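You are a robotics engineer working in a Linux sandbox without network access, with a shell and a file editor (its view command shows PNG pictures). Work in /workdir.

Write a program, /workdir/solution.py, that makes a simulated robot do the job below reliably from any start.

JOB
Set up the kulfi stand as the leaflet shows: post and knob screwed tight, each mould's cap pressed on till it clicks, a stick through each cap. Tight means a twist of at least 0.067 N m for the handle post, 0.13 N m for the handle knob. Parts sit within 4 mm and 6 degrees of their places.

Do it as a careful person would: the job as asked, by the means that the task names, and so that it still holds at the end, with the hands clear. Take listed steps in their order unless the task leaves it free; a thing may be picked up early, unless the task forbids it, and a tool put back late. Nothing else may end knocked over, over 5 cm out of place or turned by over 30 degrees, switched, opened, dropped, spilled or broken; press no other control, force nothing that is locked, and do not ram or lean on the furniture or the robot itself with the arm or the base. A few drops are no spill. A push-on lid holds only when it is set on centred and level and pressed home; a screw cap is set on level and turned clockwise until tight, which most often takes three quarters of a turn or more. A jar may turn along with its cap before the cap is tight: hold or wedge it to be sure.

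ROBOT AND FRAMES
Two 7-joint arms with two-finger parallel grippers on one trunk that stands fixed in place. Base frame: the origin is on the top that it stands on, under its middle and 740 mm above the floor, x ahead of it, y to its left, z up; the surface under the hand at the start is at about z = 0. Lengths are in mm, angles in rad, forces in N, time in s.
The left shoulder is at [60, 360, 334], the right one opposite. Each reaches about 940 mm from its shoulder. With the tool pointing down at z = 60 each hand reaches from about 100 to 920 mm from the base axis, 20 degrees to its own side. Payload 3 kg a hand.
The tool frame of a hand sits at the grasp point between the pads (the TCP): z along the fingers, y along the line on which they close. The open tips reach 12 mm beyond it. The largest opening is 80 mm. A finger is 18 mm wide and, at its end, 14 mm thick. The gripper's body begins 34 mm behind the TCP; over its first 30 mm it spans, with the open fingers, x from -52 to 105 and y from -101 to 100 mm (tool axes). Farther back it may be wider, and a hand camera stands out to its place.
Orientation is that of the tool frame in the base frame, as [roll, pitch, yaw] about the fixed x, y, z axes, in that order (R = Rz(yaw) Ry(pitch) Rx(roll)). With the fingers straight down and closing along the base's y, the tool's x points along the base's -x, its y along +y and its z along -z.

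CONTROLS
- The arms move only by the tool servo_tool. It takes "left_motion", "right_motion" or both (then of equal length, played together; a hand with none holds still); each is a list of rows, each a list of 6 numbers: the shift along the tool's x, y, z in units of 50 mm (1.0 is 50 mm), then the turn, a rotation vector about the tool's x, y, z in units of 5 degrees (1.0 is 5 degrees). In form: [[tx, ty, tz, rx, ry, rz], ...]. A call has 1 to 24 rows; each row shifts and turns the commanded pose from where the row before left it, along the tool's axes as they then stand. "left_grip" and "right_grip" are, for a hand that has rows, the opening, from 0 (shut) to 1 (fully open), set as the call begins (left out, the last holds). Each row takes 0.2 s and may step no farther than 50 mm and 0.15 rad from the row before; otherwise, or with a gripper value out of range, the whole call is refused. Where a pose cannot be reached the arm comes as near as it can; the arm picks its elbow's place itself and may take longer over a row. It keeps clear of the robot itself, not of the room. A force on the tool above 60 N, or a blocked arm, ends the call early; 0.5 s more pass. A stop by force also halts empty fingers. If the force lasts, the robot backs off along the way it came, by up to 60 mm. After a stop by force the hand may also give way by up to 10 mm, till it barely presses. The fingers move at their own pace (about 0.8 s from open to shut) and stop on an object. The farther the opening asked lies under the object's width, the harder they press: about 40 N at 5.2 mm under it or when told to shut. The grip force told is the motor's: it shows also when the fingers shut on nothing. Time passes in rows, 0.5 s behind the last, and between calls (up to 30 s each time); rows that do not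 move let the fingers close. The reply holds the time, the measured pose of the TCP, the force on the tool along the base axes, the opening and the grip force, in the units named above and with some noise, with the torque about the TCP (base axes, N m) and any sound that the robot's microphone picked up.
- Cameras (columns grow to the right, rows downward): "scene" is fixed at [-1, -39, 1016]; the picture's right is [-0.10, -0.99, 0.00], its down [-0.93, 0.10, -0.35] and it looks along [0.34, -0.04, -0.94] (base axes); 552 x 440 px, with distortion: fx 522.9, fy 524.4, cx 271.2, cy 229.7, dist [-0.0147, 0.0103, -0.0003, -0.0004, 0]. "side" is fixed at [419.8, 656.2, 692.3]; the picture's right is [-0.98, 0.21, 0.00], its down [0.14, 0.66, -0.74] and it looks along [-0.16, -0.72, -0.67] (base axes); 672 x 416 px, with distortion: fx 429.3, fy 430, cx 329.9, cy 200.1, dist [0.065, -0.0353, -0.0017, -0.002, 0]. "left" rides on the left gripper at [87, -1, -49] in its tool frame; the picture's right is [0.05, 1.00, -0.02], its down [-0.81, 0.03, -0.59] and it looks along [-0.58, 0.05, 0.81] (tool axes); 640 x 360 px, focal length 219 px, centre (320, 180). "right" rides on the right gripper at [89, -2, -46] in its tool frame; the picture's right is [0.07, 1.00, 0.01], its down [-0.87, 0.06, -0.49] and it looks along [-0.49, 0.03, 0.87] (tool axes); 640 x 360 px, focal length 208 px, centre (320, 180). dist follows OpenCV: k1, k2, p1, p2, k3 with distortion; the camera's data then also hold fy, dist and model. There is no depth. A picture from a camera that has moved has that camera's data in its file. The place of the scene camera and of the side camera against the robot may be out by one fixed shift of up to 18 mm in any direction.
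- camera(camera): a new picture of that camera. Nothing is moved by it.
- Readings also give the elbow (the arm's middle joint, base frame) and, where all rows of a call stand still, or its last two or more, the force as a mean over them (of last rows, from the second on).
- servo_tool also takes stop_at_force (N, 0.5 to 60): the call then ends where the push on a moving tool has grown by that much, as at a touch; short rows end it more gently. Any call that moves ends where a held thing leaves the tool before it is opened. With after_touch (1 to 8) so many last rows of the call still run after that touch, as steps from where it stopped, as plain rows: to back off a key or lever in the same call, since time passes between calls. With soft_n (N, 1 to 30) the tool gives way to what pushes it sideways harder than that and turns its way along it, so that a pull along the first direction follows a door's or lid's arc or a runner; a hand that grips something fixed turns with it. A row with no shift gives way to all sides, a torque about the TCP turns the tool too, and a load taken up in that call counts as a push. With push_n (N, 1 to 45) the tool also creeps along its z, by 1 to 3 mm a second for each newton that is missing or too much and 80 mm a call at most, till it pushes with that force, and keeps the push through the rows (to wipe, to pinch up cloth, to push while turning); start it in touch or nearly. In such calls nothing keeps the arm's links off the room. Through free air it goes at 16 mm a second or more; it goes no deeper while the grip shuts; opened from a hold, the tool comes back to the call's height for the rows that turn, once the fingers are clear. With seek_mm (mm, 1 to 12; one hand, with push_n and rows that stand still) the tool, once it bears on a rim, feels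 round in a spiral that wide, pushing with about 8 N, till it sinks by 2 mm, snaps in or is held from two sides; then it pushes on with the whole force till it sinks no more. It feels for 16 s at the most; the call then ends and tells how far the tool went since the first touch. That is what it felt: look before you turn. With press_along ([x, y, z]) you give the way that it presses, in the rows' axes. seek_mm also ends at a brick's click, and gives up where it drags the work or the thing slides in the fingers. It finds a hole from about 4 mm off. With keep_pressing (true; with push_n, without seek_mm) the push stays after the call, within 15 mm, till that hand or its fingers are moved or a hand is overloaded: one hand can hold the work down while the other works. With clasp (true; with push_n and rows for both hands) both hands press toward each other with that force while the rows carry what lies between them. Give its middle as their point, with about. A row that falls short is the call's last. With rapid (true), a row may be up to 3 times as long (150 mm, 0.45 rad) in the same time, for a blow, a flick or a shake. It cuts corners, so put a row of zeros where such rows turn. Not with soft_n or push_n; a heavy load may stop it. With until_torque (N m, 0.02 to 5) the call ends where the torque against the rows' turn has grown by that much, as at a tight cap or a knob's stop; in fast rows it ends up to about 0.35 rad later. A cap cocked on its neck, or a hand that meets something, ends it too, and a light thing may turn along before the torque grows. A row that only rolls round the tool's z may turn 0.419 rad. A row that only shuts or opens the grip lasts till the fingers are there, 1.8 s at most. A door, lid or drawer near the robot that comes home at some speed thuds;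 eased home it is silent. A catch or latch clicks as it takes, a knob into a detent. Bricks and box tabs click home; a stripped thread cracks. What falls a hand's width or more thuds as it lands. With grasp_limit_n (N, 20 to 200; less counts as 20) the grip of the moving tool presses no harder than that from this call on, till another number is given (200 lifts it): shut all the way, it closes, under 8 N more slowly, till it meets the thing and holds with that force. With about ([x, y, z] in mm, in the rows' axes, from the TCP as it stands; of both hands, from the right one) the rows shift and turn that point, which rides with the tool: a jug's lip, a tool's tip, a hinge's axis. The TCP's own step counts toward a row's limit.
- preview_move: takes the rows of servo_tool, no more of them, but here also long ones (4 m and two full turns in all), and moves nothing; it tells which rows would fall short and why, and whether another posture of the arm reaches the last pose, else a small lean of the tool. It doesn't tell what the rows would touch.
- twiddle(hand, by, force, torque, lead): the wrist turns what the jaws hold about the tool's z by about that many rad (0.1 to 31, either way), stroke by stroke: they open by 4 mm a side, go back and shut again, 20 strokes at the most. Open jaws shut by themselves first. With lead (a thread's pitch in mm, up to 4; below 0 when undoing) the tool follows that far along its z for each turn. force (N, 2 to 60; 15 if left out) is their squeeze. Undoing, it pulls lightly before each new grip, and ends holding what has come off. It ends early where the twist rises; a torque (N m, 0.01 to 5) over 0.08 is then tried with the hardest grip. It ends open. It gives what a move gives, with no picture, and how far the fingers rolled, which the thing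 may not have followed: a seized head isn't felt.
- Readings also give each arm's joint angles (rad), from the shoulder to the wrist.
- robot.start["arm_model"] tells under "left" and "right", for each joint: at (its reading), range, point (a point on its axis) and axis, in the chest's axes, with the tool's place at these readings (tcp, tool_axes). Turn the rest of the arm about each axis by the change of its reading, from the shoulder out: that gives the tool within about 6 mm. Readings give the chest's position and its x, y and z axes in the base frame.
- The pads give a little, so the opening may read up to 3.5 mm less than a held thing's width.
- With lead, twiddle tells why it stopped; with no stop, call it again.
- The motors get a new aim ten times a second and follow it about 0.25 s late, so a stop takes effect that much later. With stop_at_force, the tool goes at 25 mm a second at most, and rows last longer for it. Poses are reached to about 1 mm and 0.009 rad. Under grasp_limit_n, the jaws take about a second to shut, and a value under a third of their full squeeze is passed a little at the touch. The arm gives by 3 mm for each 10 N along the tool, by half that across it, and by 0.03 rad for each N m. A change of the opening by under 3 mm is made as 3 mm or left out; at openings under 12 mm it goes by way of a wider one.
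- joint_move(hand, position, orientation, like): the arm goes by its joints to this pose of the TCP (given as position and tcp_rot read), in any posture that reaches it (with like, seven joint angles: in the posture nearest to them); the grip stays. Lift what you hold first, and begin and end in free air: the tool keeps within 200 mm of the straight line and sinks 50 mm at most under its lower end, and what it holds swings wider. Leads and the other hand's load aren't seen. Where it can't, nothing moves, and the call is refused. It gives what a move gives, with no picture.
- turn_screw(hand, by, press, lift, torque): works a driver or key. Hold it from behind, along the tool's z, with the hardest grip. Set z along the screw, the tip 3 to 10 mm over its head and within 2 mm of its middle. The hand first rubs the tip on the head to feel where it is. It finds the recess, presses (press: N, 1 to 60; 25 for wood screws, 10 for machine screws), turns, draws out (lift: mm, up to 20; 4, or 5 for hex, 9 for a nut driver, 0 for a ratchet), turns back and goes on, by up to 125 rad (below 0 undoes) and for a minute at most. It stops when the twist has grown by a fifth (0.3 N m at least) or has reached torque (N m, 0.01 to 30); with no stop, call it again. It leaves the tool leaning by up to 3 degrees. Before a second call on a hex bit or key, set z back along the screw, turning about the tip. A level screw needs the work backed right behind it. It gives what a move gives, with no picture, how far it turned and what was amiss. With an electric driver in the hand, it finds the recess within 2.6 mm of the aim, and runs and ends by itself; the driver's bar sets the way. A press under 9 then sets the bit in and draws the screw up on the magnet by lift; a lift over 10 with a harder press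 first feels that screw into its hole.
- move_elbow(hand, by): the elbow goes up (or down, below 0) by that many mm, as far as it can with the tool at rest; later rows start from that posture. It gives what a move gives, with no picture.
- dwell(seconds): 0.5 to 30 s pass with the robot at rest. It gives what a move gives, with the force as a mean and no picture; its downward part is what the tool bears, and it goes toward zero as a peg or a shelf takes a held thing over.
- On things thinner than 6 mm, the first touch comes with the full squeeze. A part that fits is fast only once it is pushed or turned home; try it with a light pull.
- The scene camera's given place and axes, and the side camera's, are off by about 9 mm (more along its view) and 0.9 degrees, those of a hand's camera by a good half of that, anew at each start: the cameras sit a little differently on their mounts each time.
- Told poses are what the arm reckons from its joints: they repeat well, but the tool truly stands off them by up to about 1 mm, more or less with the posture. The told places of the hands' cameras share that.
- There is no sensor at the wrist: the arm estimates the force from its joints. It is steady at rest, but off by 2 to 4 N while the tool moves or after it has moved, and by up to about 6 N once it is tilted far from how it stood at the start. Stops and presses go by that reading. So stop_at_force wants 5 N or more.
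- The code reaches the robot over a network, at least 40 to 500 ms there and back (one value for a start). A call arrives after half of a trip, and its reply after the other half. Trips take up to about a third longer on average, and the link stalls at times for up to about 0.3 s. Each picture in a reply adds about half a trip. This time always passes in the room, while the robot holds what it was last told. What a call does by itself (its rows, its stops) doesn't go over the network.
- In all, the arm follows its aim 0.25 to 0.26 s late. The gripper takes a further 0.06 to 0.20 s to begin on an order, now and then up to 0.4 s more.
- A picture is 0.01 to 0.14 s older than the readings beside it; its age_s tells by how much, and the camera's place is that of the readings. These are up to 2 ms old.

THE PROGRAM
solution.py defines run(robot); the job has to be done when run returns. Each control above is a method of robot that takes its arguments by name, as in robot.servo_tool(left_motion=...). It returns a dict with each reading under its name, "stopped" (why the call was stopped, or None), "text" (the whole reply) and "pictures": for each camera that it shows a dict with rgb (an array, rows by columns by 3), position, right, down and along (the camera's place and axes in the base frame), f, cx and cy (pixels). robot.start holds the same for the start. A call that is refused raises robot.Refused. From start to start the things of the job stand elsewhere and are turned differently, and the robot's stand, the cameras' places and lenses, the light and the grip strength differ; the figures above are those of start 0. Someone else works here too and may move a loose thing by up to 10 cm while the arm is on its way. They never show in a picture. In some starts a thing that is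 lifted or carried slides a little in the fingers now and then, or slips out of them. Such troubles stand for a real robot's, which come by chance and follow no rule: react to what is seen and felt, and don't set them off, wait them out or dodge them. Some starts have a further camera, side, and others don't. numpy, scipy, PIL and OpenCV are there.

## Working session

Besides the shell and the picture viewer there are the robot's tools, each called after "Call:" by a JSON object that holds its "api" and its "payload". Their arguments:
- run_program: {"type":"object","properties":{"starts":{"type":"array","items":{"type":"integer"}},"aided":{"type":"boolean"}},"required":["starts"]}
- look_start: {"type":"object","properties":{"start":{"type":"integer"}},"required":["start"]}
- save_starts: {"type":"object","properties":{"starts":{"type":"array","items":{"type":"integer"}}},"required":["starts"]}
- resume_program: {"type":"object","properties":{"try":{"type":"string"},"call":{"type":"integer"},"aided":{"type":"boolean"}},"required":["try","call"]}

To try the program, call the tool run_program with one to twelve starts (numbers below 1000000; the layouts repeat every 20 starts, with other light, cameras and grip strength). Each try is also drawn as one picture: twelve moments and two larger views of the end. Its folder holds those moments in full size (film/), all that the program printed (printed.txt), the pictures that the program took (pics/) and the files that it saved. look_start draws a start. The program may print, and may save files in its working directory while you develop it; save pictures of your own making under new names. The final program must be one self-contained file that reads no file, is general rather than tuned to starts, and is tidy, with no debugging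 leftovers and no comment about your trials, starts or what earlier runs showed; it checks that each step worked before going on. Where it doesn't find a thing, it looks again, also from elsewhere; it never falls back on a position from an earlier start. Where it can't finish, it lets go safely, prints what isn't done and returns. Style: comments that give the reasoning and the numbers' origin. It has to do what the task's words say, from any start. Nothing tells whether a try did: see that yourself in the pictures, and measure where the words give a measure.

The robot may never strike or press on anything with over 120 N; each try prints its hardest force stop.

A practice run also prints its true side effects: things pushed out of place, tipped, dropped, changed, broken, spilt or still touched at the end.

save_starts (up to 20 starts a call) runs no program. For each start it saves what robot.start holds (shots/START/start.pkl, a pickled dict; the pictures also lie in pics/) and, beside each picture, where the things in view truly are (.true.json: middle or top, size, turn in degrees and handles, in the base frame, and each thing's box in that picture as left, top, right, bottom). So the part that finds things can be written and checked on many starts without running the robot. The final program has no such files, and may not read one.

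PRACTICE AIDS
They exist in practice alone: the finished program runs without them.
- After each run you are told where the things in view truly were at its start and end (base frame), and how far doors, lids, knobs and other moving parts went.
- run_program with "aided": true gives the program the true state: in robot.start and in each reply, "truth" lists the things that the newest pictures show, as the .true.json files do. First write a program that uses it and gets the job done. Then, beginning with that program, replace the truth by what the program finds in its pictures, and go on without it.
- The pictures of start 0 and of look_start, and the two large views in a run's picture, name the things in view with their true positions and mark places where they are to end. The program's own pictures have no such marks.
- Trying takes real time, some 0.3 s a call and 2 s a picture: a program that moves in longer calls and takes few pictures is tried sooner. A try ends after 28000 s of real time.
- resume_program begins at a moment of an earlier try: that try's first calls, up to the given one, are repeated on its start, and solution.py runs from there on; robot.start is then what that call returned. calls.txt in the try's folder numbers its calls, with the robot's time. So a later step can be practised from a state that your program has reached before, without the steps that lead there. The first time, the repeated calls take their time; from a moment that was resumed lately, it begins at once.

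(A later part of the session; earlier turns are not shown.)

```bash
cd /workdir/dev; wc p1_motion.py p2_vision.py p3_job.py; cat p1_motion.py
```

```text
   565   3657  30304 p1_motion.py
   368   2653  20253 p2_vision.py
   964   6410  53236 p3_job.py
  1897  12720 103793 total
"""Sets up the kulfi stand: post, knob, six moulds, six caps, six sticks.

Lengths are in mm, angles in rad. A hand's pose is [x, y, z, yaw, lean]: the jaws always close
along a level line, and the wrist leans by `lean` toward the heading `yaw`, away from its camera.
Every part is round and upright, so it may be set down with any yaw, but with the lean it was
taken with.
"""
from collections import namedtuple
from itertools import product

import cv2
import numpy as np
from scipy.optimize import least_squares
from scipy.spatial.distance import cdist
from scipy.spatial.transform import Rotation

UP = np.array([0.0, 0.0, 1.0])
CHANCE = np.random.default_rng(0)
TOUCH = 7              # N; the force reading wanders by up to 4 N on the move
WRIST = slice(-5, -3)  # the wrist's two among the balls that cover an arm
HAND = slice(-7, -1)   # all from the forearm's end on, but for the camera
# The camera mast at the robot's middle, as [x, y, radius, top]: its foot, its plate, its pole's low end.
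MAST = [[0, 0, 51, 60], *([x, 0, 33, 115] for x in range(-90, 51, 20)), [-8, 0, 24, 150], [-22, 0, 24, 220]]


class Trouble(Exception):
    """A step did not go as planned; it may be tried again."""


class NoWay(Trouble):
    """A move was ruled out before it began."""


def unit(angle):
    """Level unit vector(s) with this heading."""
    angle = np.asarray(angle, float)
    return np.stack([np.cos(angle), np.sin(angle), np.zeros_like(angle)], -1)


def heading(vector):
    return np.arctan2(vector[..., 1], vector[..., 0])


def span(vector):
    """Length of a vector's level part."""
    return np.hypot(vector[..., 0], vector[..., 1])


def wrap(angle, period=2 * np.pi):
    return (angle + period / 2) % period - period / 2


def tool_axes(pose):
    """The tool's x, y and z axes as columns, for one pose or many."""
    ahead, lean = unit(pose[..., 3]), pose[..., 4:5]
    x = np.sin(lean) * UP - np.cos(lean) * ahead
    z = -np.cos(lean) * UP - np.sin(lean) * ahead
    return np.stack([x, np.cross(z, x), z], -1)


def shifted(pose, shift=0.0, up=0.0, turn=0.0):
    pose = np.array(pose, float)
    pose[..., :3] += shift + up * UP
    pose[..., 3] += turn
    return pose


def cheapest_first(options):
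    return sorted(options, key=lambda option: option[0])


def line(start, end, step=40.0, turn=0.13):
    """Poses from start (left out) to end; a row may go 50 mm and 0.15 rad at most."""
    way = end - start
    rows = int(max(np.linalg.norm(way[:3]) / step, np.linalg.norm(way[3:]) / turn)) + 1
    return start + way * np.arange(1, rows + 1)[:, None] / rows


def corner_gap(side, above):
    """Distance from a thing, given how far beside it and how far over its top; below 0 inside it."""
    return np.where(np.minimum(side, above) > 0, np.hypot(side, above), np.maximum(side, above))


def gap_to_columns(points, columns):
    """Distance of points (..., 3) from the nearest upright cylinder [x, y, radius, top]."""
    columns = np.asarray(columns, float)
    return corner_gap(span(points[..., None, :2] - columns[:, :2]) - columns[:, 2],
                      points[..., None, 2] - columns[:, 3]).min(-1)


def gap_to_mast(points):
    """Its pole leans back by 1 in 4."""
    return np.minimum(gap_to_columns(points, MAST), np.hypot(points[..., 0] + (points[..., 2] - 100) / 4, points[..., 1]) - 25)


def hand_rods(opening):
    """The hand's underside as rods along its y: [x, z, inner |y|, outer |y|], 2.5 apart.
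    The outlines were measured in pictures that one hand took of the other."""
    half = opening / 2
    outlines = [(half, half + 14, [(-9, -6), (-9, 12), (9, 12), (9, -6)]),                   # fingertips
                (half, half + 19, [(-10, -20), (-10, -6), (10, -6), (10, -20)]),
                (half, half + 28, [(-11, -34), (-11, -20), (11, -20), (11, -34)]),
                (0, 103, [(-31, -110), (-19, -34), (19, -34), (31, -110)]),                  # body
                (0, 95, [(-35, -150), (-35, -110), (35, -110), (35, -150)]),                 # wrist
                (0, 28, [(-44, -150), (-44, -110), (44, -110), (44, -150)]),
                (0, 18, [(-54, -84), (-54, -45), (-22, -45)]),                               # box on its back
                (0, 7, [(27, -90), (78, -68)]),                                              # camera's bracket
                (0, 16, [(71, -65), (98, -48), (112, -71), (88, -88)])]                      # camera
    return np.array([[*point, inner, outer] for inner, outer, corners in outlines for a, b in zip(corners, corners[1:])
                     for point in np.linspace(a, b, int(span(np.subtract(a, b)) / 2.5) + 2)])


def droop(lean):
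    """How far the fingers, and the rest of the hand, reach below the TCP."""
    x, z = hand_rods(0).T[:2]
    depths = z * np.cos(lean) - x * np.sin(lean)
    return np.array([depths[z > -30].max(), depths[z < -30].max()])


def clearance(poses, opening, columns):
    """The least gap between the hand and the columns, for each pose."""
    (x, z, inner, outer), columns = hand_rods(opening).T[:, :, None], np.array(columns, float)
    gaps = []
    for pose in poses:
        near = columns[span(columns - pose[:4]) - columns[:, 2] < 170]
        offset, (cos, sin, _) = near[:, :2] - pose[:2], unit(pose[4])
        ahead, aside = offset @ unit(pose[3])[:2], np.abs(offset @ unit(pose[3] + np.pi / 2)[:2])
        side = np.hypot(ahead + x * cos + z * sin, aside - np.clip(aside, inner, outer)) - near[:, 2]
        gaps.append(corner_gap(side, pose[2] + x * sin - z * cos - near[:, 3]).min(initial=99))
    return np.array(gaps)


def keeps_clear(way, opening, columns):
    """Whether the hand stays 5 from things, or nearly as far as it is at the way's end."""
    gaps = clearance(np.concatenate([line(a, b, 8 if b[2] < a[2] - 1 else 48) for a, b in zip(way, way[1:])]), opening, columns)
    return gaps.min() >= min(5, gaps[-1] - 1)


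class Room:
    """Where the arms' links may not go. The robot keeps clear of itself, but not of the room.

    The kit lies in the corner of a counter. Measured from the stand, along the counter's edges,
    the back wall is 380 ahead, and the side wall 625 to the right with a window in it. The
    leaflet leans toward the back wall at 50 degrees, from 200 ahead, left of the stand.
    """
    # Boxes as (lowest corner, highest corner) in [ahead, left, up].
    BOXES = np.array([[[380, -3e3, -3e3], [3e3, 3e3, 3e3]],      # back wall
                      [[85, -3e3, 770], [3e3, 3e3, 3e3]],        # shelf on it
                      [[240, -3e3, 675], [3e3, 3e3, 3e3]],       # room for the shelf's brackets
                      [[-3e3, -3e3, -3e3], [3e3, -625, 3e3]],    # side wall
                      [[-3e3, -3e3, 410], [-270, -595, 3e3]],    # window frame
                      [[-3e3, -3e3, 410], [-255, -555, 500]]])   # window sill

    def __init__(self):
        self.origin, self.axes = np.zeros(3), np.eye(3)

    def anchor(self, origin, yaw):
        self.origin, self.axes = origin.copy(), np.stack([unit(yaw), unit(yaw + np.pi / 2), UP], 1)

    def place(self, ahead, left):
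        return self.origin + self.axes @ [ahead, left, 0]

    def gap(self, points):
        local = (points - self.origin) @ self.axes
        outside = np.maximum(self.BOXES[:, 0] - local[..., None, :], local[..., None, :] - self.BOXES[:, 1])
        to_box = np.linalg.norm(np.maximum(outside, 0), axis=-1) + np.minimum(outside.max(-1), 0)
        to_leaflet = np.maximum((local - [200, 0, 0]) @ [-0.77, 0, 0.64], -50 - local[..., 1])
        return np.min([gap_to_mast(points), to_box.min(-1), to_leaflet], 0)


class Arm:
    """One arm: its readings, a model of its joints, and moves that are checked before they run."""

    def __init__(self, robot, name, room):
        self.robot, self.name, self.room = robot, name, room
        self.side = 1 if name == "left" else -1
        model, chest = robot.start["arm_model"][name], np.array(robot.start["chest position"])
        self.at, self.limits = np.array(model["at"]), np.array(model["range"])
        self.joint_axes = np.array(model["axis"])
        self.joint_points = np.array(model["point"] + [model["tcp"]]) + chest
        self.model_tool = np.array(model["tool_axes"]).T
        self.base = self.joint_points[0] * [1, 1, 0]
        self.forearm_sense = np.sign(self.joint_axes[4] @ (self.joint_points[5] - self.joint_points[3]))
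        self.mount, self.held, self.other, self.cornered, self.heard = np.zeros(6), None, None, False, ""
        self.read(robot.start)
        self.source = self.pose

    def read(self, reply):
        def get(key):
            return np.array(reply[f"{self.name}_{key}"], float)
        self.joints, self.opening = get("joint angles"), float(get("opening"))
        self.position = get("position")
        self.axes = Rotation.from_euler("xyz", get("tcp_rot")).as_matrix()
        self.push = reply.get(f"{self.name}_mean force", get("ft_force"))[2]
        self.twist, self.squeeze = get("torque")[2], float(get("finger_force"))
        self.heard += str(reply.get("heard", ""))
        yaw, lean = heading(self.axes[:, 1]) - np.pi / 2, np.arctan2(self.axes[2, 0], -self.axes[2, 2])
        self.pose = self.on_lap(np.array([*self.position, yaw, lean]), self.joints)
        self.aim, self.aim_axes = self.pose, self.axes

    def on_lap(self, pose, joints):
        """The hand turns by more than a full circle; its joints tell on which lap the yaw is."""
        off = pose[..., 3] - self.bearing(pose) - self.side * (joints[..., 4] + joints[..., 6])
        return shifted(pose, turn=wrap(off) - off)

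    def bearing(self, point):
        return heading(point[..., :3] - self.base)

    # ---- the model -------------------------------------------------------------------------

    def forward(self, joints):
        """Joint axes, joint points with the TCP last, and tool axes, for rows of joint angles."""
        turn = np.tile(np.eye(3), (len(joints), 1, 1))
        axes, points = [], [np.tile(self.joint_points[0], (len(joints), 1))]
        for axis, link, angle in zip(self.joint_axes, np.diff(self.joint_points, axis=0), (joints - self.at).T):
            axes.append(turn @ axis)
            turn = turn @ Rotation.from_rotvec(angle[:, None] * axis).as_matrix()
            points.append(points[-1] + turn @ link)
        return np.stack(axes, 1), np.stack(points, 1), turn @ self.model_tool

    def solve(self, joints, poses, free=1.0):
        """Least joint motion that reaches the poses, which is how the robot itself moves."""
        goal = tool_axes(poses)
        for _ in range(14):
            axes, points, tool = self.forward(joints)
            error = np.c_[(poses[:, :3] - points[:, 7]) / 1000,
                          Rotation.from_matrix(goal @ tool.swapaxes(1, 2)).as_rotvec()]
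            reached = np.abs(error).max(1) < 1e-3
            if reached.all():
                break
            slope = np.concatenate([np.cross(axes, points[:, 7:] - points[:, :7]) / 1000, axes], 2) * free
            step = (slope @ np.linalg.solve(slope.swapaxes(1, 2) @ slope + 1e-4 * np.eye(6), error[..., None]))[..., 0]
            joints = joints + step / np.maximum(1, np.abs(step).max(1, keepdims=True) / 0.4)
        return joints, reached

    def seed(self, poses, roll):
        bearing, seed = self.bearing(poses), np.tile([0, 0, 0, 2.2, 0, 0.9, 0], (len(poses), 1))
        seed[:, 0], seed[:, 4], seed[:, 6] = -self.side * bearing, roll, self.side * (poses[:, 3] - bearing) - roll
        return seed

    def upright(self, poses):
        """Joint angles with the elbow straight up (third joint at zero), and about how many mm the
        hand could stray before they would no longer do; below 0 they don't."""
        joints, reached = self.solve(self.seed(poses, 0), poses, (np.arange(7) != 2)[:, None])
        # A joint at its end makes the robot throw the elbow about, and so does a forearm that rolls
        # far under a nearly stretched wrist. The last joint also has to make up for the elbow's creep.
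        roll = 1 + 2 * np.clip(joints[:, 5] - 0.6, 0, 0.3) - np.abs(joints[:, 4])
        slack = np.min([300 * self.to_limit(joints, [0.085] * 6 + [0.25]), self.room_gap(joints) - 15, 60 * roll], 0)
        return joints, np.where(reached, slack, -500)

    def rolled(self, poses, roll):
        """The same with the forearm rolled by that angle. The hand sits 88 beside the forearm's
        axis, so it can then come down much nearer to the arm's base."""
        joints = self.seed(poses, roll) + [0, 0.4, 0, 0.5, 0, -0.9, 0]
        for _ in range(2):
            joints, reached = self.solve(joints, poses, (np.arange(7) != 4)[:, None])
        joints[:, 6] = self.limits[6].mean() + wrap(joints[:, 6] - self.limits[6].mean())
        return joints, np.where(reached, self.slack(joints), -500)

    def slack(self, joints):
        middles, radii = self.balls(joints)
        to_shoulder = gap_to_columns(middles[:, WRIST], [[*self.base[:2], 72, 420]]) - radii[WRIST]
        return np.min([300 * self.to_limit(joints, 0.085), self.room_gap(joints) - 8, to_shoulder.min(1) - 15], 0)

    def balls(self, joints):
        """Middles and radii of balls that cover upper arm, shoulder, elbow, forearm (which passes the
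        wrist on its right), wrist, hand and camera."""
        axes, points, tool = self.forward(joints)
        balls = [(points[:, 1] + share * (points[:, 2] - points[:, 1]), 58) for share in (0.35, 0.6, 0.85)]
        balls += [(points[:, joint] + out * axes[:, joint], 56) for joint, out in ((1, -78), (1, 78), (3, -58), (3, 58))]
        balls += [(points[:, 5] - back * axes[:, 4] * self.forearm_sense - right * axes[:, 5], radius)
                  for back, right, radius in ((340, 0, 60), (230, 0, 60), (120, 70, 45), (0, 76, 56), (0, 0, 56))]
        balls += [(points[:, 7] + tool @ middle, radius) for *middle, radius in
                  ([0, 0, -240, 50], [0, 0, -135, 45], [0, 72, -65, 35], [0, -72, -65, 35], [90, 0, -68, 25])]
        return np.stack([middle for middle, _ in balls], 1), np.array([radius for _, radius in balls])

    def room_gap(self, joints):
        middles, radii = self.balls(joints)
        to_shoulder = np.linalg.norm(middles - self.other.joint_points[1], axis=-1) - 120
        to_base = gap_to_columns(middles, [[*self.other.base[:2], 85, 334]])
        return (np.min([self.room.gap(middles), to_shoulder, to_base], 0) - radii).min(1)

    def gap_to_other(self, joints):
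        (middles, radii), (others, _) = self.balls(joints), self.other.balls(self.other.joints[None])
        return (np.linalg.norm(middles[:, :, None] - others[0], axis=-1) - radii - radii[:, None]).min((1, 2))

    def crowding(self, joints):
        """By how much the arm is too near the rest of the robot for joint_move, which asks far more
< truncated lines 294-301 >
...imit(self, joints, margins=0.015):
        return (np.minimum(joints - self.limits[:, 0], self.limits[:, 1] - joints) - margins).min(1)

    def eased(self, poses):
        """The poses, each moved from or toward the arm's base as far as joints and room require."""
        offsets = np.arange(-140, 260, 10)
        tries = shifted(np.repeat(poses[:, None], len(offsets), 1), unit(self.bearing(poses))[:, None] * offsets[:, None])
        slack = self.upright(tries.reshape(-1, 5))[1].reshape(tries.shape[:2])
        # Higher up, the hand also has to stay off its own shoulder.
        slack = np.minimum(slack, span(tries[..., :3] - self.base) - np.minimum(60 + tries[..., 2], 220))
        return tries[np.arange(len(poses)), np.argmin(np.abs(offsets) - 5 * np.minimum(slack, 0), 1)]

    def hover(self, pose, lift):
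        """A pose over this one; near an arm's base it also has to draw back the way the wrist leans."""
        back = np.copysign(0.4 * lift, pose[4]) * unit(pose[3])
        poses = shifted(np.tile(pose, (4, 1)), np.arange(4)[:, None] * back, up=lift)
        slacks = [self.upright(poses)[1] + 3, *(span(poses[:, :3] - arm.base) - 155 for arm in (self, self.other))]
        return poses[np.argmax(np.clip(slacks, -40, 0).sum(0))]

    def follow(self, joints, poses):
        """These joint angles and those at each of the poses; None if one is out of reach."""
        postures = [joints]
        for pose in poses:
            ahead, reached = self.solve(postures[-1][None], pose[None])
            if not reached[0] or self.to_limit(ahead)[0] < 0:
                return None
            postures.append(ahead[0])
        return np.array(postures)

    def can_follow(self, poses, most_roll=np.pi):
        postures = self.follow(self.joints, poses)
        if postures is None:
            return False
        gaps, rolls = self.room_gap(postures), np.abs(postures[:, 4])
        return gaps.min() >= min(0, gaps[0] - 3) and rolls.max() <= max(most_roll, rolls[0] + 0.6)

    def free_space(self, joints, columns, opening):
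        """A test of postures for a way that starts with these joint angles: the hand keeps 8 from
        things and gains height as it goes, and the arms stay 30 apart; or no less so than at the start."""
        hand = np.array([[x, side * y, z] for x, z, inner, outer in hand_rods(opening)[::5] for side in (-1, 1)
                         for y in np.linspace(inner, outer, int(outer - inner) // 20 + 2)])
        if self.held:
            hand = np.r_[hand, (self.held.rims() - self.position) @ self.axes]
        origin = self.forward(joints[None])[1][0, 7]

        def margins(postures):
            _, points, tool = self.forward(postures)
            corners = points[:, 7:] + hand @ tool.swapaxes(1, 2)
            return np.stack([gap_to_columns(corners, columns).min(1) - 8, self.slack(postures), self.gap_to_other(postures) - 30,
                             corners[..., 2].min(1) - 40 - np.minimum(0.4 * span(points[:, 7] - origin), 110)], 1)

        least = np.minimum(margins(joints[None]) - 2, 0)
        return lambda postures: (margins(postures) > least).all(1)

    def retreat(self, joints, pose, is_free):
        """Poses that lead from a tight place to where the arm has room to swing, and its joint angles
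        there. Of many chance steps, the few that gain most room and height are followed further."""
        ways, postures = np.array([[pose, pose]]), joints[None]
        for _ in range(40):
            lack = self.crowding(postures) + np.maximum(190 - ways[:, -1, 2], 0)
            best = np.resize(np.argsort(lack - 0.3 * np.minimum(self.slack(postures), 30))[:8], 64)
            ways, postures = ways[best], postures[best]
            steps = 0.5 * (ways[:, -1] - ways[:, -2]) + CHANCE.uniform(-1, 1, (64, 5)) * [10, 10, 10, 0.05, 0.05]
            ahead, good = self.solve(postures, ways[:, -1] + steps)
            good &= is_free(ahead) & (np.abs(ahead - postures).max(1) < 0.15)
            if not lack[best[0]] or not good.any():
                break
            ways, postures = np.concatenate([ways, ways[:, -1:] + steps[:, None]], 1)[good], ahead[good]
        return ways[0, 1:], postures[0]

    def way_out(self, joints, is_free, height):
        """A way in joint angles from any posture to an upright one in the open ahead, and its last
        pose; or None. It is found by growing a tree of short, clear steps toward random aims."""
        poses = np.array([[*(self.base + reach * unit(bearing) + (height + 20) * UP), bearing + turn, lean]
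                          for reach in (330, 450) for bearing in self.side * np.array([-0.9, -0.45, 0])
                          for turn in np.arange(-3, 3.1, 0.75) for lean in (0, 0.5)])
        goals, slack = self.upright(poses)
        most = self.crowding(joints[None])[0] + 10
        good = (slack > 5) & (self.crowding(goals) < most)
        poses, goals = poses[good], goals[good]

        def clear(starts, ends):
            ways = np.linspace(starts, ends, int(np.abs(ends - starts).max() / 0.05) + 2)[1:]
            postures = ways.reshape(-1, 7)
            return (is_free(postures) & (self.crowding(postures) < most)).reshape(len(ways), -1).all(0)

        tree, parents = joints[None], [0]
        for _ in range(70 * good.any()):
            aims = goals[CHANCE.integers(len(goals), size=32)]
            aims[8:] += (joints - aims[8:]) * CHANCE.random((24, 1)) + CHANCE.normal(0, 0.6, (24, 7))
            near = cdist(aims, tree).argmin(1)
            steps = aims - tree[near]
            steps /= np.maximum(np.linalg.norm(steps, axis=1) / CHANCE.uniform(0.05, 0.4, 32), 1)[:, None]
            good = clear(tree[near], tree[near] + steps)
            tree, parents = np.r_[tree, (tree[near] + steps)[good]], parents + list(near[good])
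            distances = cdist(tree, goals)
            node, goal = np.unravel_index(distances.argmin(), distances.shape)
            if clear(tree[node], goals[goal]):
                way = [goals[goal]]
                while node:
                    if not clear(way[0], tree[parents[node]]):
                        way.insert(0, tree[node])
                    node = parents[node]
                return np.array([joints, *way]), poses[goal]
        return None

    # ---- moves -----------------------------------------------------------------------------

    def rows(self, poses):
        """A row at the present aim stands still, even where a swing has left the jaws aslant."""
        rows, position, axes = [], self.aim[:3], self.aim_axes
        for pose in poses:
            goal = self.aim_axes if (pose == self.aim).all() else tool_axes(pose)
            turn = Rotation.from_matrix(axes.T @ goal).as_rotvec()
            rows.append(np.r_[axes.T @ (pose[:3] - position) / 50, np.degrees(turn) / 5].round(6).tolist())
            position, axes = pose[:3], goal
        return rows

    def may_follow(self, poses, most_roll=1.75):
        """Whether the way suits the model, without the forearm flipping over, and the robot too,
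        which knows its distance from itself."""
        return self.can_follow(poses, most_roll) and not self.objection(poses)

    def objection(self, poses):
        """What the robot has against the way; empty if nothing."""
        poses = poses[np.unique(np.linspace(0, len(poses) - 1, 24).round().astype(int))]
        try:
            reply = self.robot.preview_move(**{f"{self.name}_motion": self.rows(poses)})
        except self.robot.Refused as refusal:
            return str(refusal)
        return reply["text"] if any("fall short" in key for key in reply) else ""

    def play(self, poses, opening=None, pressing=False, **options):
        """Runs the poses; True if a stop that was asked for ended them.

        Rows count from the robot's aim. In free air that is the measured pose; while the hand
        is `pressing`, the aim lies beyond it, and the arm's give makes the force.
        """
        if (poses != self.aim).any() and not self.can_follow(poses):
            raise NoWay(f"the {self.name} arm has no safe way there")
        if opening is not None:
            options[f"{self.name}_grip"] = float(np.clip(opening / 80, 0, 1))
        for first in range(0, len(poses), 24):
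            chunk = poses[first:first + 24]
            reply = self.robot.servo_tool(**{f"{self.name}_motion": self.rows(chunk)}, **options)
            self.read(reply)
            if any("out of reach" in key for key in reply):
                raise Trouble(f"the {self.name} arm fell short")
            if reply["stopped"]:
                if "stop_at_force" in options or "until_torque" in options:
                    return True
                raise Trouble(reply["stopped"])
            if pressing:
                self.aim, self.aim_axes = chunk[-1], tool_axes(chunk[-1])
        return False

    def move(self, pose, step=40.0, turn=0.13, rest=0, **options):
        return self.play(np.array([*line(self.aim, pose, step, turn)] + [pose] * rest), **options)

    def settle(self, pose, **options):
        """Moves there, then takes out what the joints' friction has left of the way."""
        self.move(pose, rest=1, **options)
        for _ in range(2):
            if span(self.pose - pose) > 0.4 or np.abs(self.axes - tool_axes(pose)).max() > 0.006:
                self.move(pose, rest=1)

    def grip(self, opening, **options):
        self.play(self.aim[None], opening, **options)

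    def feel(self, poses):
        """Goes down through the poses; True if it bears on something first. Friction shifts the
        force reading where a joint turns back, so a stop only counts if the hand gets no farther."""
        height = np.inf
        while len(poses) and self.play(poses, stop_at_force=TOUCH):
            if self.pose[2] > height - 1:
                return True
            height = self.pose[2]
            poses = poses[poses[:, 2] < height - 1]
        return False

    def relax(self):
        """Takes back any push, and reads the gripper anew."""
        self.move(self.pose, 4, rest=2)

    def joint_move(self, position, axes, joints):
        turn = Rotation.from_matrix(axes).as_euler("xyz")
        try:
            self.read(reply := self.robot.joint_move(hand=self.name, position=position.tolist(),
                                                     orientation=turn.tolist(), like=joints.tolist()))
        except self.robot.Refused:
            return False
        if reply["stopped"]:
            raise Trouble(reply["stopped"])
        return np.abs(np.diff(self.balls(np.array([self.joints, joints]))[0][:, 5:], axis=0)).max() < 40

    def swing(self, way):
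        """Follows a way in joint angles, in steps so short that the robot takes no detour."""
        steps = np.concatenate([np.linspace(a, b, int(np.abs(b - a).max() / 0.3) + 2)[1:] for a, b in zip(way, way[1:])])
        _, points, tool = self.forward(steps)
        self.cornered = True
        return all(self.joint_move(*step) for step in zip(points[:, 7], tool, steps))

    def straighten(self):
        """The elbow creeps sideways from move to move; this puts it back up, the hand at rest."""
        joints, slack = self.upright(self.pose[None])
        if np.abs(self.joints - joints).max() > 0.15 and slack[0] > -3 and not self.twisted():
            self.joint_move(self.position, self.axes, joints[0])

    def twisted(self):
        """Whether forearm or elbow are far from where the upright posture has them."""
        joints, slack = self.upright(self.pose[None])
        return abs(self.joints[4] - joints[0, 4]) > 1 or abs(np.sin(self.joints[1]) * np.sin(self.joints[2])) > 0.65 \
            or slack[0] < -25 and np.abs(self.joints - joints).max() > 0.4

    def break_out(self, columns, height):
        """Brings a cornered or twisted arm back to where the plain routes work."""
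        if self.cornered or self.twisted():
            poses = line(self.pose, self.hover(self.pose, 30), 10)
            if keeps_clear(np.r_[poses[::-1], [self.pose]], self.opening, columns) and self.may_follow(poses):
                self.play(poses)
            for _ in range(6):
                poses = self.retreat(self.joints, self.pose, self.free_space(self.joints, columns, self.opening))[0]
                if len(poses) > 1 and self.may_follow(poses, np.pi):
                    self.play(poses)
                found = self.way_out(self.joints, self.free_space(self.joints, columns, self.opening), height)
                if found and self.swing(found[0]):
                    self.cornered = False
                    return

    def route(self, start, end, height):
        """Up to `height`, round the arm's base on an arc, and down to the end."""
        def polar(pose):
            return np.array([span(pose[:3] - self.base), self.bearing(pose), max(pose[2], height), *pose[3:]])
        a, b = polar(start), polar(end)
        length = np.linalg.norm((b - a)[:3] * [1, max(a[0], b[0], 350), 1])
        arc = np.linspace(a, b, int(max(length / 38, np.linalg.norm((b - a)[3:]) / 0.125)) + 2)
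        arc[:, :3] = self.base + arc[:, :1] * unit(arc[:, 1]) + arc[:, 2:3] * UP
        corners = [start, *self.eased(np.r_[line(start, arc[0]), arc[1:], line(arc[-1], end)][:-1]), end]
        return np.concatenate([line(p, q, 48, 0.14) for p, q in zip(corners, corners[1:])])

    def ways_to(self, pose, height):
        """The plain route there, then one on which the wrist first turns in the open, ahead of the robot."""
        yield self.route(self.pose, pose, height)
        bearing = -0.6 * self.side
        via = np.array([*(self.base + 420 * unit(bearing) + height * UP), pose[3] - self.bearing(pose) + bearing, pose[4]])
        via = self.eased(via[None])[0]
        yield np.r_[self.route(self.pose, via, height), self.route(via, pose, height)]

    def rise(self, height):
        if self.pose[2] < height - 2:
            self.play(self.route(self.pose, self.eased(shifted(self.pose, up=height - self.pose[2])[None])[0], height))
        self.straighten()

    def travel(self, pose, height, opening=None):
        """The fingers open or shut only once the hand is above everything."""
        if abs(self.joints[2]) > 0.2 or opening is not None and abs(opening - self.opening) > 2:
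            self.rise(height)
        for way in self.ways_to(pose, height):
            if self.may_follow(way):
                return self.play(np.r_[way, [pose]], opening)
        raise NoWay(f"the {self.name} arm can't get there")

    def view(self):
        """A new picture from this hand, with the fingers blanked out."""
        view = View(self.robot.camera(camera=self.name)["pictures"][self.name], self.mount)
        for side in (-1, 1):
            finger = [[x, side * (self.opening / 2 + y), z] for x in (-12, 12)
                      for y, z in ((1, 14), (17, 14), (1, -36), (32, -36))]
            view.hide(self.position + finger @ self.axes.T)
        return view
```

```bash
cd /workdir/dev; sed -n 1,420p p2_vision.py
```

```text
# ---- seeing --------------------------------------------------------------------------------

# The kit at its middle size; all parts share one scale, which is measured on the stand.
# A part is seen by the outline of a cylinder (`radius`, from `low` to `high` over its foot).
# `tint` weighs red, green and blue so that this outline's inside is the brighter side, against
# the dark boards as well as the pale counter. `least` is the likeness that clutter stays under.
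Kind = namedtuple("Kind", "name height width radius low high tint least profile", defaults=[None])
STAND = Kind("stand", 56, 179, 89.5, 6.5, 6.5, None, 0.19)            # mirror-like: any edge counts
POST = Kind("post", 86, 16, 8, 75, 75, (-0.3, 0, 1), 0.45)            # the bright shoulder round its stud
KNOB = Kind("knob", 25, 31, 15.4, 12, 22, (-2, 0, 1.4), 0.42)         # the black head
MOULD = Kind("mould", 85, 42, 19.4, 85, 85, (-0.6, -0.3, -0.1), 0.4)  # the dark mouth in its bright rim
CAP = Kind("cap", 18, 48, 23.8, 0, 11.5, (-2, 2.2, 0), 0.42)          # the green skirt
STICK = Kind("stick", 130, 6, 3, 0, 130, (1.2, 1.8, -2.2), 0.36)      # pale wood
STICK_END = STICK._replace(low=92, tint=(2, 0, -1.8), least=0.25)     # what shows of it over a cap
HOLE = Kind("hole", 0, 7.4, 3.7, 0, 0, (0, -1, 0), 0)                 # a cap's hole
SOCKETS = [Kind("socket", 22, 2 * radius + 10, radius, 22, 22, (-1, -0.5, 0), 0.6)
           for radius in (14.5, 8.5, 3.7)]                            # dark holes of the boards' empty holders
SEATS = 61.3 * unit(np.arange(6) * np.pi / 3)                         # the stand's six rings
# A part that has fallen over shows its whole `profile`: (radius, height) from its foot up.
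FALLEN = {kind: kind._replace(tint=tint, least=least, profile=profile) for kind, tint, least, profile in (
    (POST, (-3, 0, 3.5), 0.45, ((8, 0), (8, 75), (3, 75), (3, 86))),
    (KNOB, KNOB.tint, 0.42, ((8, 0), (8, 11), (15.4, 11), (15.4, 22), (13, 25))),
    (MOULD, (-3.5, -2.5, 6.3), 0.45, ((9.5, 0), (20.8, 85))),
    (CAP, CAP.tint, 0.42, ((23.8, 0), (23.8, 11.5))),
    (STICK, STICK.tint, 0.42, ((3, 1), (3, 129))))}


class Part:
    """A thing of the kit. `place` holds the middle of its foot and a small turn (a rotation vector),
    in the axes of its holder: the stand, a hand, or with none the robot's base."""

    def __init__(self, kind, foot, scale, holder=None):
        self.kind, self.scale, self.holder = kind, scale, holder
        self.place, self.rest_axes = np.array([*foot, 0, 0, 0], float), np.eye(3)
        self.likeness, self.fallen = 0.0, False

    @property
    def position(self):
        if self.holder is None:
            return self.place[:3].copy()
        return self.holder.position + self.holder.axes @ self.place[:3]

    @property
    def axes(self):
        own = Rotation.from_rotvec(self.place[3:]).as_matrix() @ self.rest_axes
        return own if self.holder is None else self.holder.axes @ own

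    @property
    def look(self):
        return FALLEN[self.kind] if self.fallen else self.kind

    @property
    def middle(self):
        return self.at(UP * self.kind.height / 2)

    @property
    def width(self):
        return self.scale[0] * self.kind.width

    def at(self, local):
        return self.position + self.scale * local @ self.axes.T

    def held_by(self, holder):
        origin, axes = (holder.position, holder.axes) if holder else (0, np.eye(3))
        part = Part(self.kind, (self.position - origin) @ axes, self.scale, holder)
        part.rest_axes, part.fallen = axes.T @ self.axes, self.fallen
        return part

    def reversed(self):
        """The part turned end for end, with its thick body where it is."""
        part = Part(self.kind, self.at(UP * self.kind.high), self.scale)
        part.rest_axes, part.likeness, part.fallen = self.axes * [-1, 1, -1], self.likeness, True
        return part

    def rims(self, margin=0.0):
        """Points round both ends of a cylinder that holds the part."""
        return self.at(np.concatenate([circle(self.kind.width / 2 + margin, height, 12)[0] for height in (-margin, self.kind.height)]))

    def columns(self):
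        """Upright cylinders that cover the part; the thin one is a stud, boss or stick."""
        if self.fallen:
            spine = self.at(np.linspace(0, self.kind.height, 8)[:, None] * UP)
            return [[x, y, self.width / 2, z + self.width / 2 * span(self.axes[:, 2])] for x, y, z in spine]
        wide = self.at(UP * (self.kind.high if self.kind is CAP else self.kind.height))
        thin = self.at(UP * self.kind.height)
        return [[*wide[:2], self.width / 2, wide[2]], [*thin[:2], min(self.width / 2, 7), thin[2]]]


def circle(radius, height, count):
    outward = unit(np.arange(count) * 2 * np.pi / count)
    return radius * outward + height * UP, np.cross(UP, outward)


def silhouette(profile, eye, shares):
    """The points at these shares of the way round a turned profile, as seen from `eye` (..., 3)."""
    corners = np.array([*profile, *np.multiply(profile, (-1, 1))[::-1], profile[0]])
    lengths = np.r_[0, np.cumsum(span(np.diff(corners, axis=0)))]
    aside, height, radius = (np.interp(shares * lengths[-1], lengths, values) for values in (*corners.T, np.abs(corners[:, 0])))
    # Of an end that faces the eye, the far half of its rim stands out; else the near half.
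    nearer = np.sqrt(np.abs(radius ** 2 - aside ** 2)) * np.sign((height - height.mean()) * (height - eye[..., 2:]))
    toward = unit(heading(eye))[..., None, :]
    return nearer[..., None] * toward + aside[:, None] * np.cross(UP, toward) + height[:, None] * UP


def outline(kind, eye, count):
    """Points and anticlockwise tangents of what is seen from `eye` (..., 3), in the part's axes."""
    if kind.profile:
        points, ahead = (silhouette(kind.profile, eye, (np.arange(count) + start) / count) for start in (0.5, 0.52))
        return points, ahead - points
    if kind is STAND:
        # The base's rim, the hub, and for each seat its ring's two edges and its collar.
        circles = [circle(kind.radius, kind.high, 4 * count), circle(9, 55, count // 3)]
        circles += [(seat + points, tangents) for seat in SEATS for points, tangents in
                    (circle(radius, height, count // 3) for radius, height in ((21.1, 52.3), (17.9, 52.3), (15.9, 11.5)))]
        return [np.concatenate(column) for column in zip(*circles)]
    # The wall shows within this angle of the eye's side; there the outline is the lower circle.
    facing = np.arccos(kind.radius / np.maximum(span(eye), kind.radius))[..., None]
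    angle = wrap((np.arange(count) + 0.5) * 2 * np.pi / count) + 0 * facing
    height = np.where(np.abs(angle) < facing, kind.low, kind.high)
    upward = np.zeros(count)
    if kind in (STICK, STICK_END):
        # Most points go on its two sides, above the tube that it may stand in.
        ends = np.abs(np.sin((np.arange(count) + 0.5) * 2 * np.pi / count)) < 0.25
        upward = np.where(ends, 0, (-1) ** np.arange(count))
        angle = np.where(ends, angle, upward * facing)
        height = np.where(ends, height, kind.high - 0.72 * (kind.high - kind.low) * np.cumsum(~ends) / np.sum(~ends))
    outward = unit(heading(eye)[..., None] + angle)
    tangents = np.where(upward[:, None] == 0, np.cross(UP, outward), upward[:, None] * UP)
    return kind.radius * outward + height[..., None] * UP, tangents


class View:
    """A picture and its camera. `mount` corrects the camera's told place: a shift and a turn in
    its own axes, shared by all pictures of that camera."""

    def __init__(self, picture, mount):
        self.mount, self.told_position = mount, np.array(picture["position"], float)
        self.told_axes = np.array([picture[key] for key in ("right", "down", "along")], float).T
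        self.focal, self.centre = picture["f"], np.array([picture["cx"], picture["cy"]]) - 0.5
        # The offset keeps the grain of dark places from counting as contrast.
        self.colours = picture["rgb"].astype(np.float32) + 15

    @property
    def eye(self):
        return self.told_position + self.told_axes @ self.mount[:3]

    def pixels(self, points):
        local = (points - self.eye) @ (self.told_axes @ Rotation.from_rotvec(self.mount[3:]).as_matrix())
        return self.centre + self.focal * local[..., :2] / np.maximum(local[..., 2:], 1)

    def hide(self, corners):
        """Blanks out a convex thing that is in the way."""
        hull = cv2.convexHull(self.pixels(corners).clip(-5e3, 5e3).astype(np.int32))
        cv2.fillConvexPoly(self.colours, hull, (np.nan,) * 3)

    def colour(self, pixels):
        """Colours at these pixels; NaN where they are hidden or outside the picture."""
        flat = pixels.reshape(len(pixels), -1, 2).clip(-9, 5e3).astype(np.float32)
        colours = cv2.remap(self.colours, flat, None, cv2.INTER_LINEAR, borderValue=(np.nan,) * 3)
        return colours.reshape(*pixels.shape[:-1], 3)

    def edge(self, points, tangents):
        """The outline's pixels and its outward normals in the picture."""
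        pixels = self.pixels(points)
        along = self.pixels(points + tangents) - pixels
        return pixels, along[..., ::-1] * [-1, 1] / (span(along)[..., None] + 1e-9)


def contrast(kind, inside, outside):
    change = 2 * (inside - outside) / (inside + outside)
    return np.abs(change).sum(-1) if kind.tint is None else change @ np.float32(kind.tint)


def likeness(views, part, feet, slack=2.5, count=12, turns=None):
    """How much each of many places looks like the part, from about 0 (nothing) to 1. With `turns`,
    it has other axes at each place.

    Colours are compared `slack` mm to each side of the outline. A straight edge scores nothing,
    since its far side counts against it, and a printed picture doesn't keep its place when it is
    seen from elsewhere.
    """
    kind, total, seen = part.look, np.zeros(len(feet)), np.zeros(len(feet))
    turns = np.broadcast_to(part.axes if turns is None else turns, (len(feet), 3, 3))
    middle = feet + part.scale * (kind.low + kind.high) / 2 * turns[..., 2]
    for view in views:
        shown = np.flatnonzero((np.abs(view.pixels(middle) - view.centre) < view.centre + 20).all(1))
        for some in np.array_split(shown, len(shown) // 4000 + 1) if len(shown) else []:
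            eyes = np.einsum("ni,nij->nj", view.eye - feet[some], turns[some]) / part.scale
            points, tangents = (local @ turns[some].swapaxes(1, 2) for local in outline(kind, eyes, count))
            pixels, normals = view.edge(feet[some, None] + part.scale * points, tangents)
            reach = np.maximum(1, slack * view.focal / np.linalg.norm(view.eye - middle[some], axis=1))
            step = normals * reach[:, None, None]
            votes = np.tanh(2.5 * contrast(kind, view.colour(pixels - step), view.colour(pixels + step)))
            if kind.tint is None:
                # Clutter changes along the outline as much as across it.
                step = step[..., ::-1] * [1, -1]
                votes -= np.tanh(2.5 * contrast(kind, view.colour(pixels - step), view.colour(pixels + step)))
            total[some] += np.nansum(votes, 1) / votes.shape[1]
            seen[some] += np.isfinite(votes).mean(1)
    return total / np.maximum(seen, 0.7 * min(len(views), 3))


Match = namedtuple("Match", "view part points normals offsets weights")


def match(view, part, reach):
    """Looks across the part's outline, `reach` pixels each way, for the edges of the picture."""
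    points, tangents = outline(part.look, (view.eye - part.position) @ part.axes / part.scale, 48)
    pixels, normals = view.edge(part.at(points), tangents @ part.axes.T)
    steps = np.arange(-reach - 1.5, reach + 1.6, 0.5)
    across = pixels[:, None] + steps[:, None] * normals[:, None]
    profile = np.mean([view.colour(across + side * normals[:, None, ::-1] * [1, -1]) for side in (-1, 0, 1)], 0)
    # One mean for the whole profile, so that a blurred edge isn't drawn to its dark side.
    change = (profile[:, :-4] - profile[:, 4:]) / profile.mean(1, keepdims=True)
    strength = np.nan_to_num(contrast(part.look, 1 + change / 2, 1 - change / 2))
    steps = steps[2:-2]
    peak = (strength * np.exp(-0.5 * (steps / reach) ** 2))[:, 1:-1]
    peak = 1 + np.argmax(peak * (strength[:, 1:-1] >= np.maximum(strength[:, :-2], strength[:, 2:])), 1)
    before, best, after = (strength[np.arange(len(peak)), peak + k] for k in (-1, 0, 1))
    good = (best > 0.1) & (best >= np.maximum(before, after))
    shift = steps[peak] + 0.25 * (after - before) / np.maximum(2 * best - before - after, 1e-6)
    offsets = (pixels * normals).sum(1) + shift
    return Match(view, part, points[good], normals[good], offsets[good], np.tanh(3 * best[good]))


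def misfit(found):
    """Pixels by which the edges lie outside the outline."""
    return found.offsets - (found.view.pixels(found.part.at(found.points)) * found.normals).sum(1)


def adjust(matches, free, tolerance=0.5):
    """Fits arrays in place to the edges. `free` lists (array, what it was thought to be, spread)."""
    prior = np.concatenate([before for _, before, _ in free])
    spread = np.concatenate([np.broadcast_to(each, len(array)) for array, _, each in free])
    loose = spread > 0

    def residuals(change):
        values = prior.copy()
        values[loose] += change * spread[loose]
        for array, _, _ in free:
            array[:], values = values[:len(array)], values[len(array):]
        errors = []
        for found in matches:
            error = misfit(found)
            if found.part.kind is not STAND and len(error):
                # Blur and glare swell an outline by up to half a pixel; that tells nothing of its distance.
                error = error - 0.5 * np.tanh(2 * error.mean()) * (1 - span(found.normals.mean(0))) ** 2
            errors.append(np.arcsinh(error / tolerance) * found.weights)
        # Neighbouring edge points err together, so each counts for less than a whole measurement.
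        return np.concatenate([change, 0.5 * np.concatenate(errors)])

    start = (np.concatenate([array for array, _, _ in free]) - prior)[loose] / spread[loose]
    residuals(least_squares(residuals, start, method="lm", xtol=1e-4, ftol=1e-4).x)


def fit(views, parts, free, reaches=(5, 3, 2)):
    """Draws the parts' outlines onto the edges, by changing the (array, spread) pairs in `free`."""
    free = [(array, array.copy(), spread) for array, spread in free]
    for reach in reaches:
        matches = [match(view, part, reach) for view in views for part in parts]
        adjust([found for found in matches if len(found.points) > 12] or matches, free)


def in_sight(views, part):
    """In how many of the pictures the part's outline would show; a half-hidden one counts half."""
    points = part.at(outline(part.look, UP, 24)[0])
    return sum(np.isfinite(view.colour(view.pixels(points))).mean() for view in views)


def grid(middle, reach, step, heights=(0,)):
    steps = np.arange(-(reach // step), reach // step + 1) * step
    points = np.stack(np.meshgrid(steps, steps, heights), -1).reshape(-1, 3)
    return middle + points[span(points) <= reach]


def align(views, stand, marks, feet, yaws, slack=2.5):
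    """Puts the stand where its marks look best, of all these places and turns. Over 1 is convincing."""
    scores = []
    for yaw in yaws:
        stand.place[5] = yaw
        scores.append(np.mean([likeness(views, mark, feet + mark.position - stand.position, slack) / mark.kind.least
                               for mark in marks], 0))
    yaw, foot = np.unravel_index(np.argmax(scores), np.shape(scores))
    stand.place[:3], stand.place[5] = feet[foot], yaws[yaw]
    return np.max(scores)


def find_empty_stand(view, feet, yaws, scales, slack):
    stands = [Part(STAND, feet[0], np.array([scale], float)) for scale in scales]
    for stand in stands:
        stand.likeness = align([view], stand, [stand], feet, yaws, slack) * STAND.least
    return max(stands, key=lambda stand: stand.likeness)


def spot(views, kind, scale, feet):
    """Parts of this kind, at those of the places that look like one."""
    scores = likeness(views, Part(kind, feet[0], scale), feet)
    found = []
    while len(found) < 9 and scores.max() > 0.7 * kind.least:
        part = Part(kind, feet[scores.argmax()], scale)
        scores[span(feet - part.position) < max(14, 0.8 * kind.width)] = -1
        refine(views, part)
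        found.append(part.reversed() if kind is CAP and boss_shows(views, part) < -0.15 else part)
    return [part for part in found if part.likeness > kind.least]


def spot_fallen(views, kind, scale, ground):
    """What looks most like a part of this kind on its side, over any of these places. The best of
    many chance guesses are shaken, less and less, and each keeps what suits the pictures best."""
    part, radius = Part(kind, ground[0], scale).reversed(), scale[0] * np.mean(FALLEN[kind].profile, 0)[0]

    def judge(guesses, slack, count):
        turns = Rotation.from_euler("yz", guesses[:, 3:]).as_matrix()
        halves = scale * kind.height / 2 * turns[..., 2]
        possible = (np.abs(turns[:, 2, 2]) < 0.4) & (guesses[:, 2] - np.abs(halves[:, 2]) > ground[:, 2].min() + 0.4 * radius - 2)
        return possible * likeness(views, part, guesses[:, :3] - halves, slack, count, turns)

    # A guess is the middle's x, y and z, the axis's tilt and its heading.
    guesses = np.c_[CHANCE.choice(ground, 150000), np.zeros((150000, 2))]
    guesses += CHANCE.normal([0, 0, radius + 2, np.pi / 2, 0], [1, 1, 2, 0.1, 10], guesses.shape)
    guesses = guesses[np.argsort(-judge(guesses, 3, 12))[:1024]]
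    for shake in np.geomspace(5, 0.7, 14):
        steps = CHANCE.normal(0, shake, (len(guesses), 8192 // len(guesses), 6))
        steps[:, 0] = 0
        tries = guesses[:, None] + steps[..., :5] * [1, 1, 1, 2 / kind.height, 2 / kind.height]
        tries[..., :3] += steps[..., 5:] * kind.height / 30 * unit(tries[..., 4])
        scores = judge(tries.reshape(-1, 5), 1.5 + shake / 4, 24).reshape(len(tries), -1)
        guesses = tries[np.arange(len(tries)), scores.argmax(1)][np.argsort(-scores.max(1))[:max(len(tries) // 2, 32)]]
    part.rest_axes = Rotation.from_euler("yz", guesses[0, 3:]).as_matrix()
    part.place[:3] += guesses[0, :3] - part.middle
    either_way = part, part.reversed()
    for part in either_way:
        refine(views, part)
    return max(either_way, key=lambda part: boss_shows(views, part) if kind is CAP else part.likeness)


def boss_shows(views, cap):
    """Above 0 if the cap is the right way round: its dark hole then shows at the end of its boss."""
    scores = []
    for height in (CAP.height, CAP.high - CAP.height, 1.5):
        hole = Part(HOLE, cap.at(height * UP), cap.scale)
        scores.append(likeness(views, hole, hole.position[None], 2, 24)[0])
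    return scores[0] - max(scores[1:])


def refine(views, part, spread=3.0):
    # Of upright parts, only a cap is flat enough to rest aslant, on the edge of a board.
    tilt = 0.08 if part.kind is CAP and part.holder is None else 0
    # A stick's round ends show too faintly to give its height.
    spreads = [spread, spread, spread * (part.kind is not STICK), tilt, tilt, 0]
    fit(views, [part], [(part.place, [4, 4, 4, 0.1, 0.1, 0.1] if part.fallen else spreads)], (4, 2))
    part.likeness = likeness(views, part, part.position[None], 1.5, 48 if part.fallen else 24)[0]


def counter_heading(views):
    """The way that most level edges run (walls, leaflet, boards), within 45 degrees of straight ahead."""
    yaws, votes = np.radians(np.arange(-45, 45)), 0
    for view in views:
        grey = np.sqrt(np.nan_to_num(view.colours).mean(2))
        grey = cv2.normalize(grey, None, 0, 255, cv2.NORM_MINMAX, cv2.CV_8U)
        ends = cv2.createLineSegmentDetector().detect(grey)[0].reshape(-1, 2, 2)
        rays = np.dstack([(ends - view.centre) / view.focal, np.ones((len(ends), 2))]) @ view.told_axes.T
        level = rays / -rays[..., 2:]
        off = wrap(heading(level[:, 1] - level[:, 0]) - yaws[:, None], np.pi / 2)
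        votes += np.exp(-(off / 0.04) ** 2) @ span(ends[:, 1] - ends[:, 0]) ** 1.5
    return yaws[np.argmax(votes)]
```

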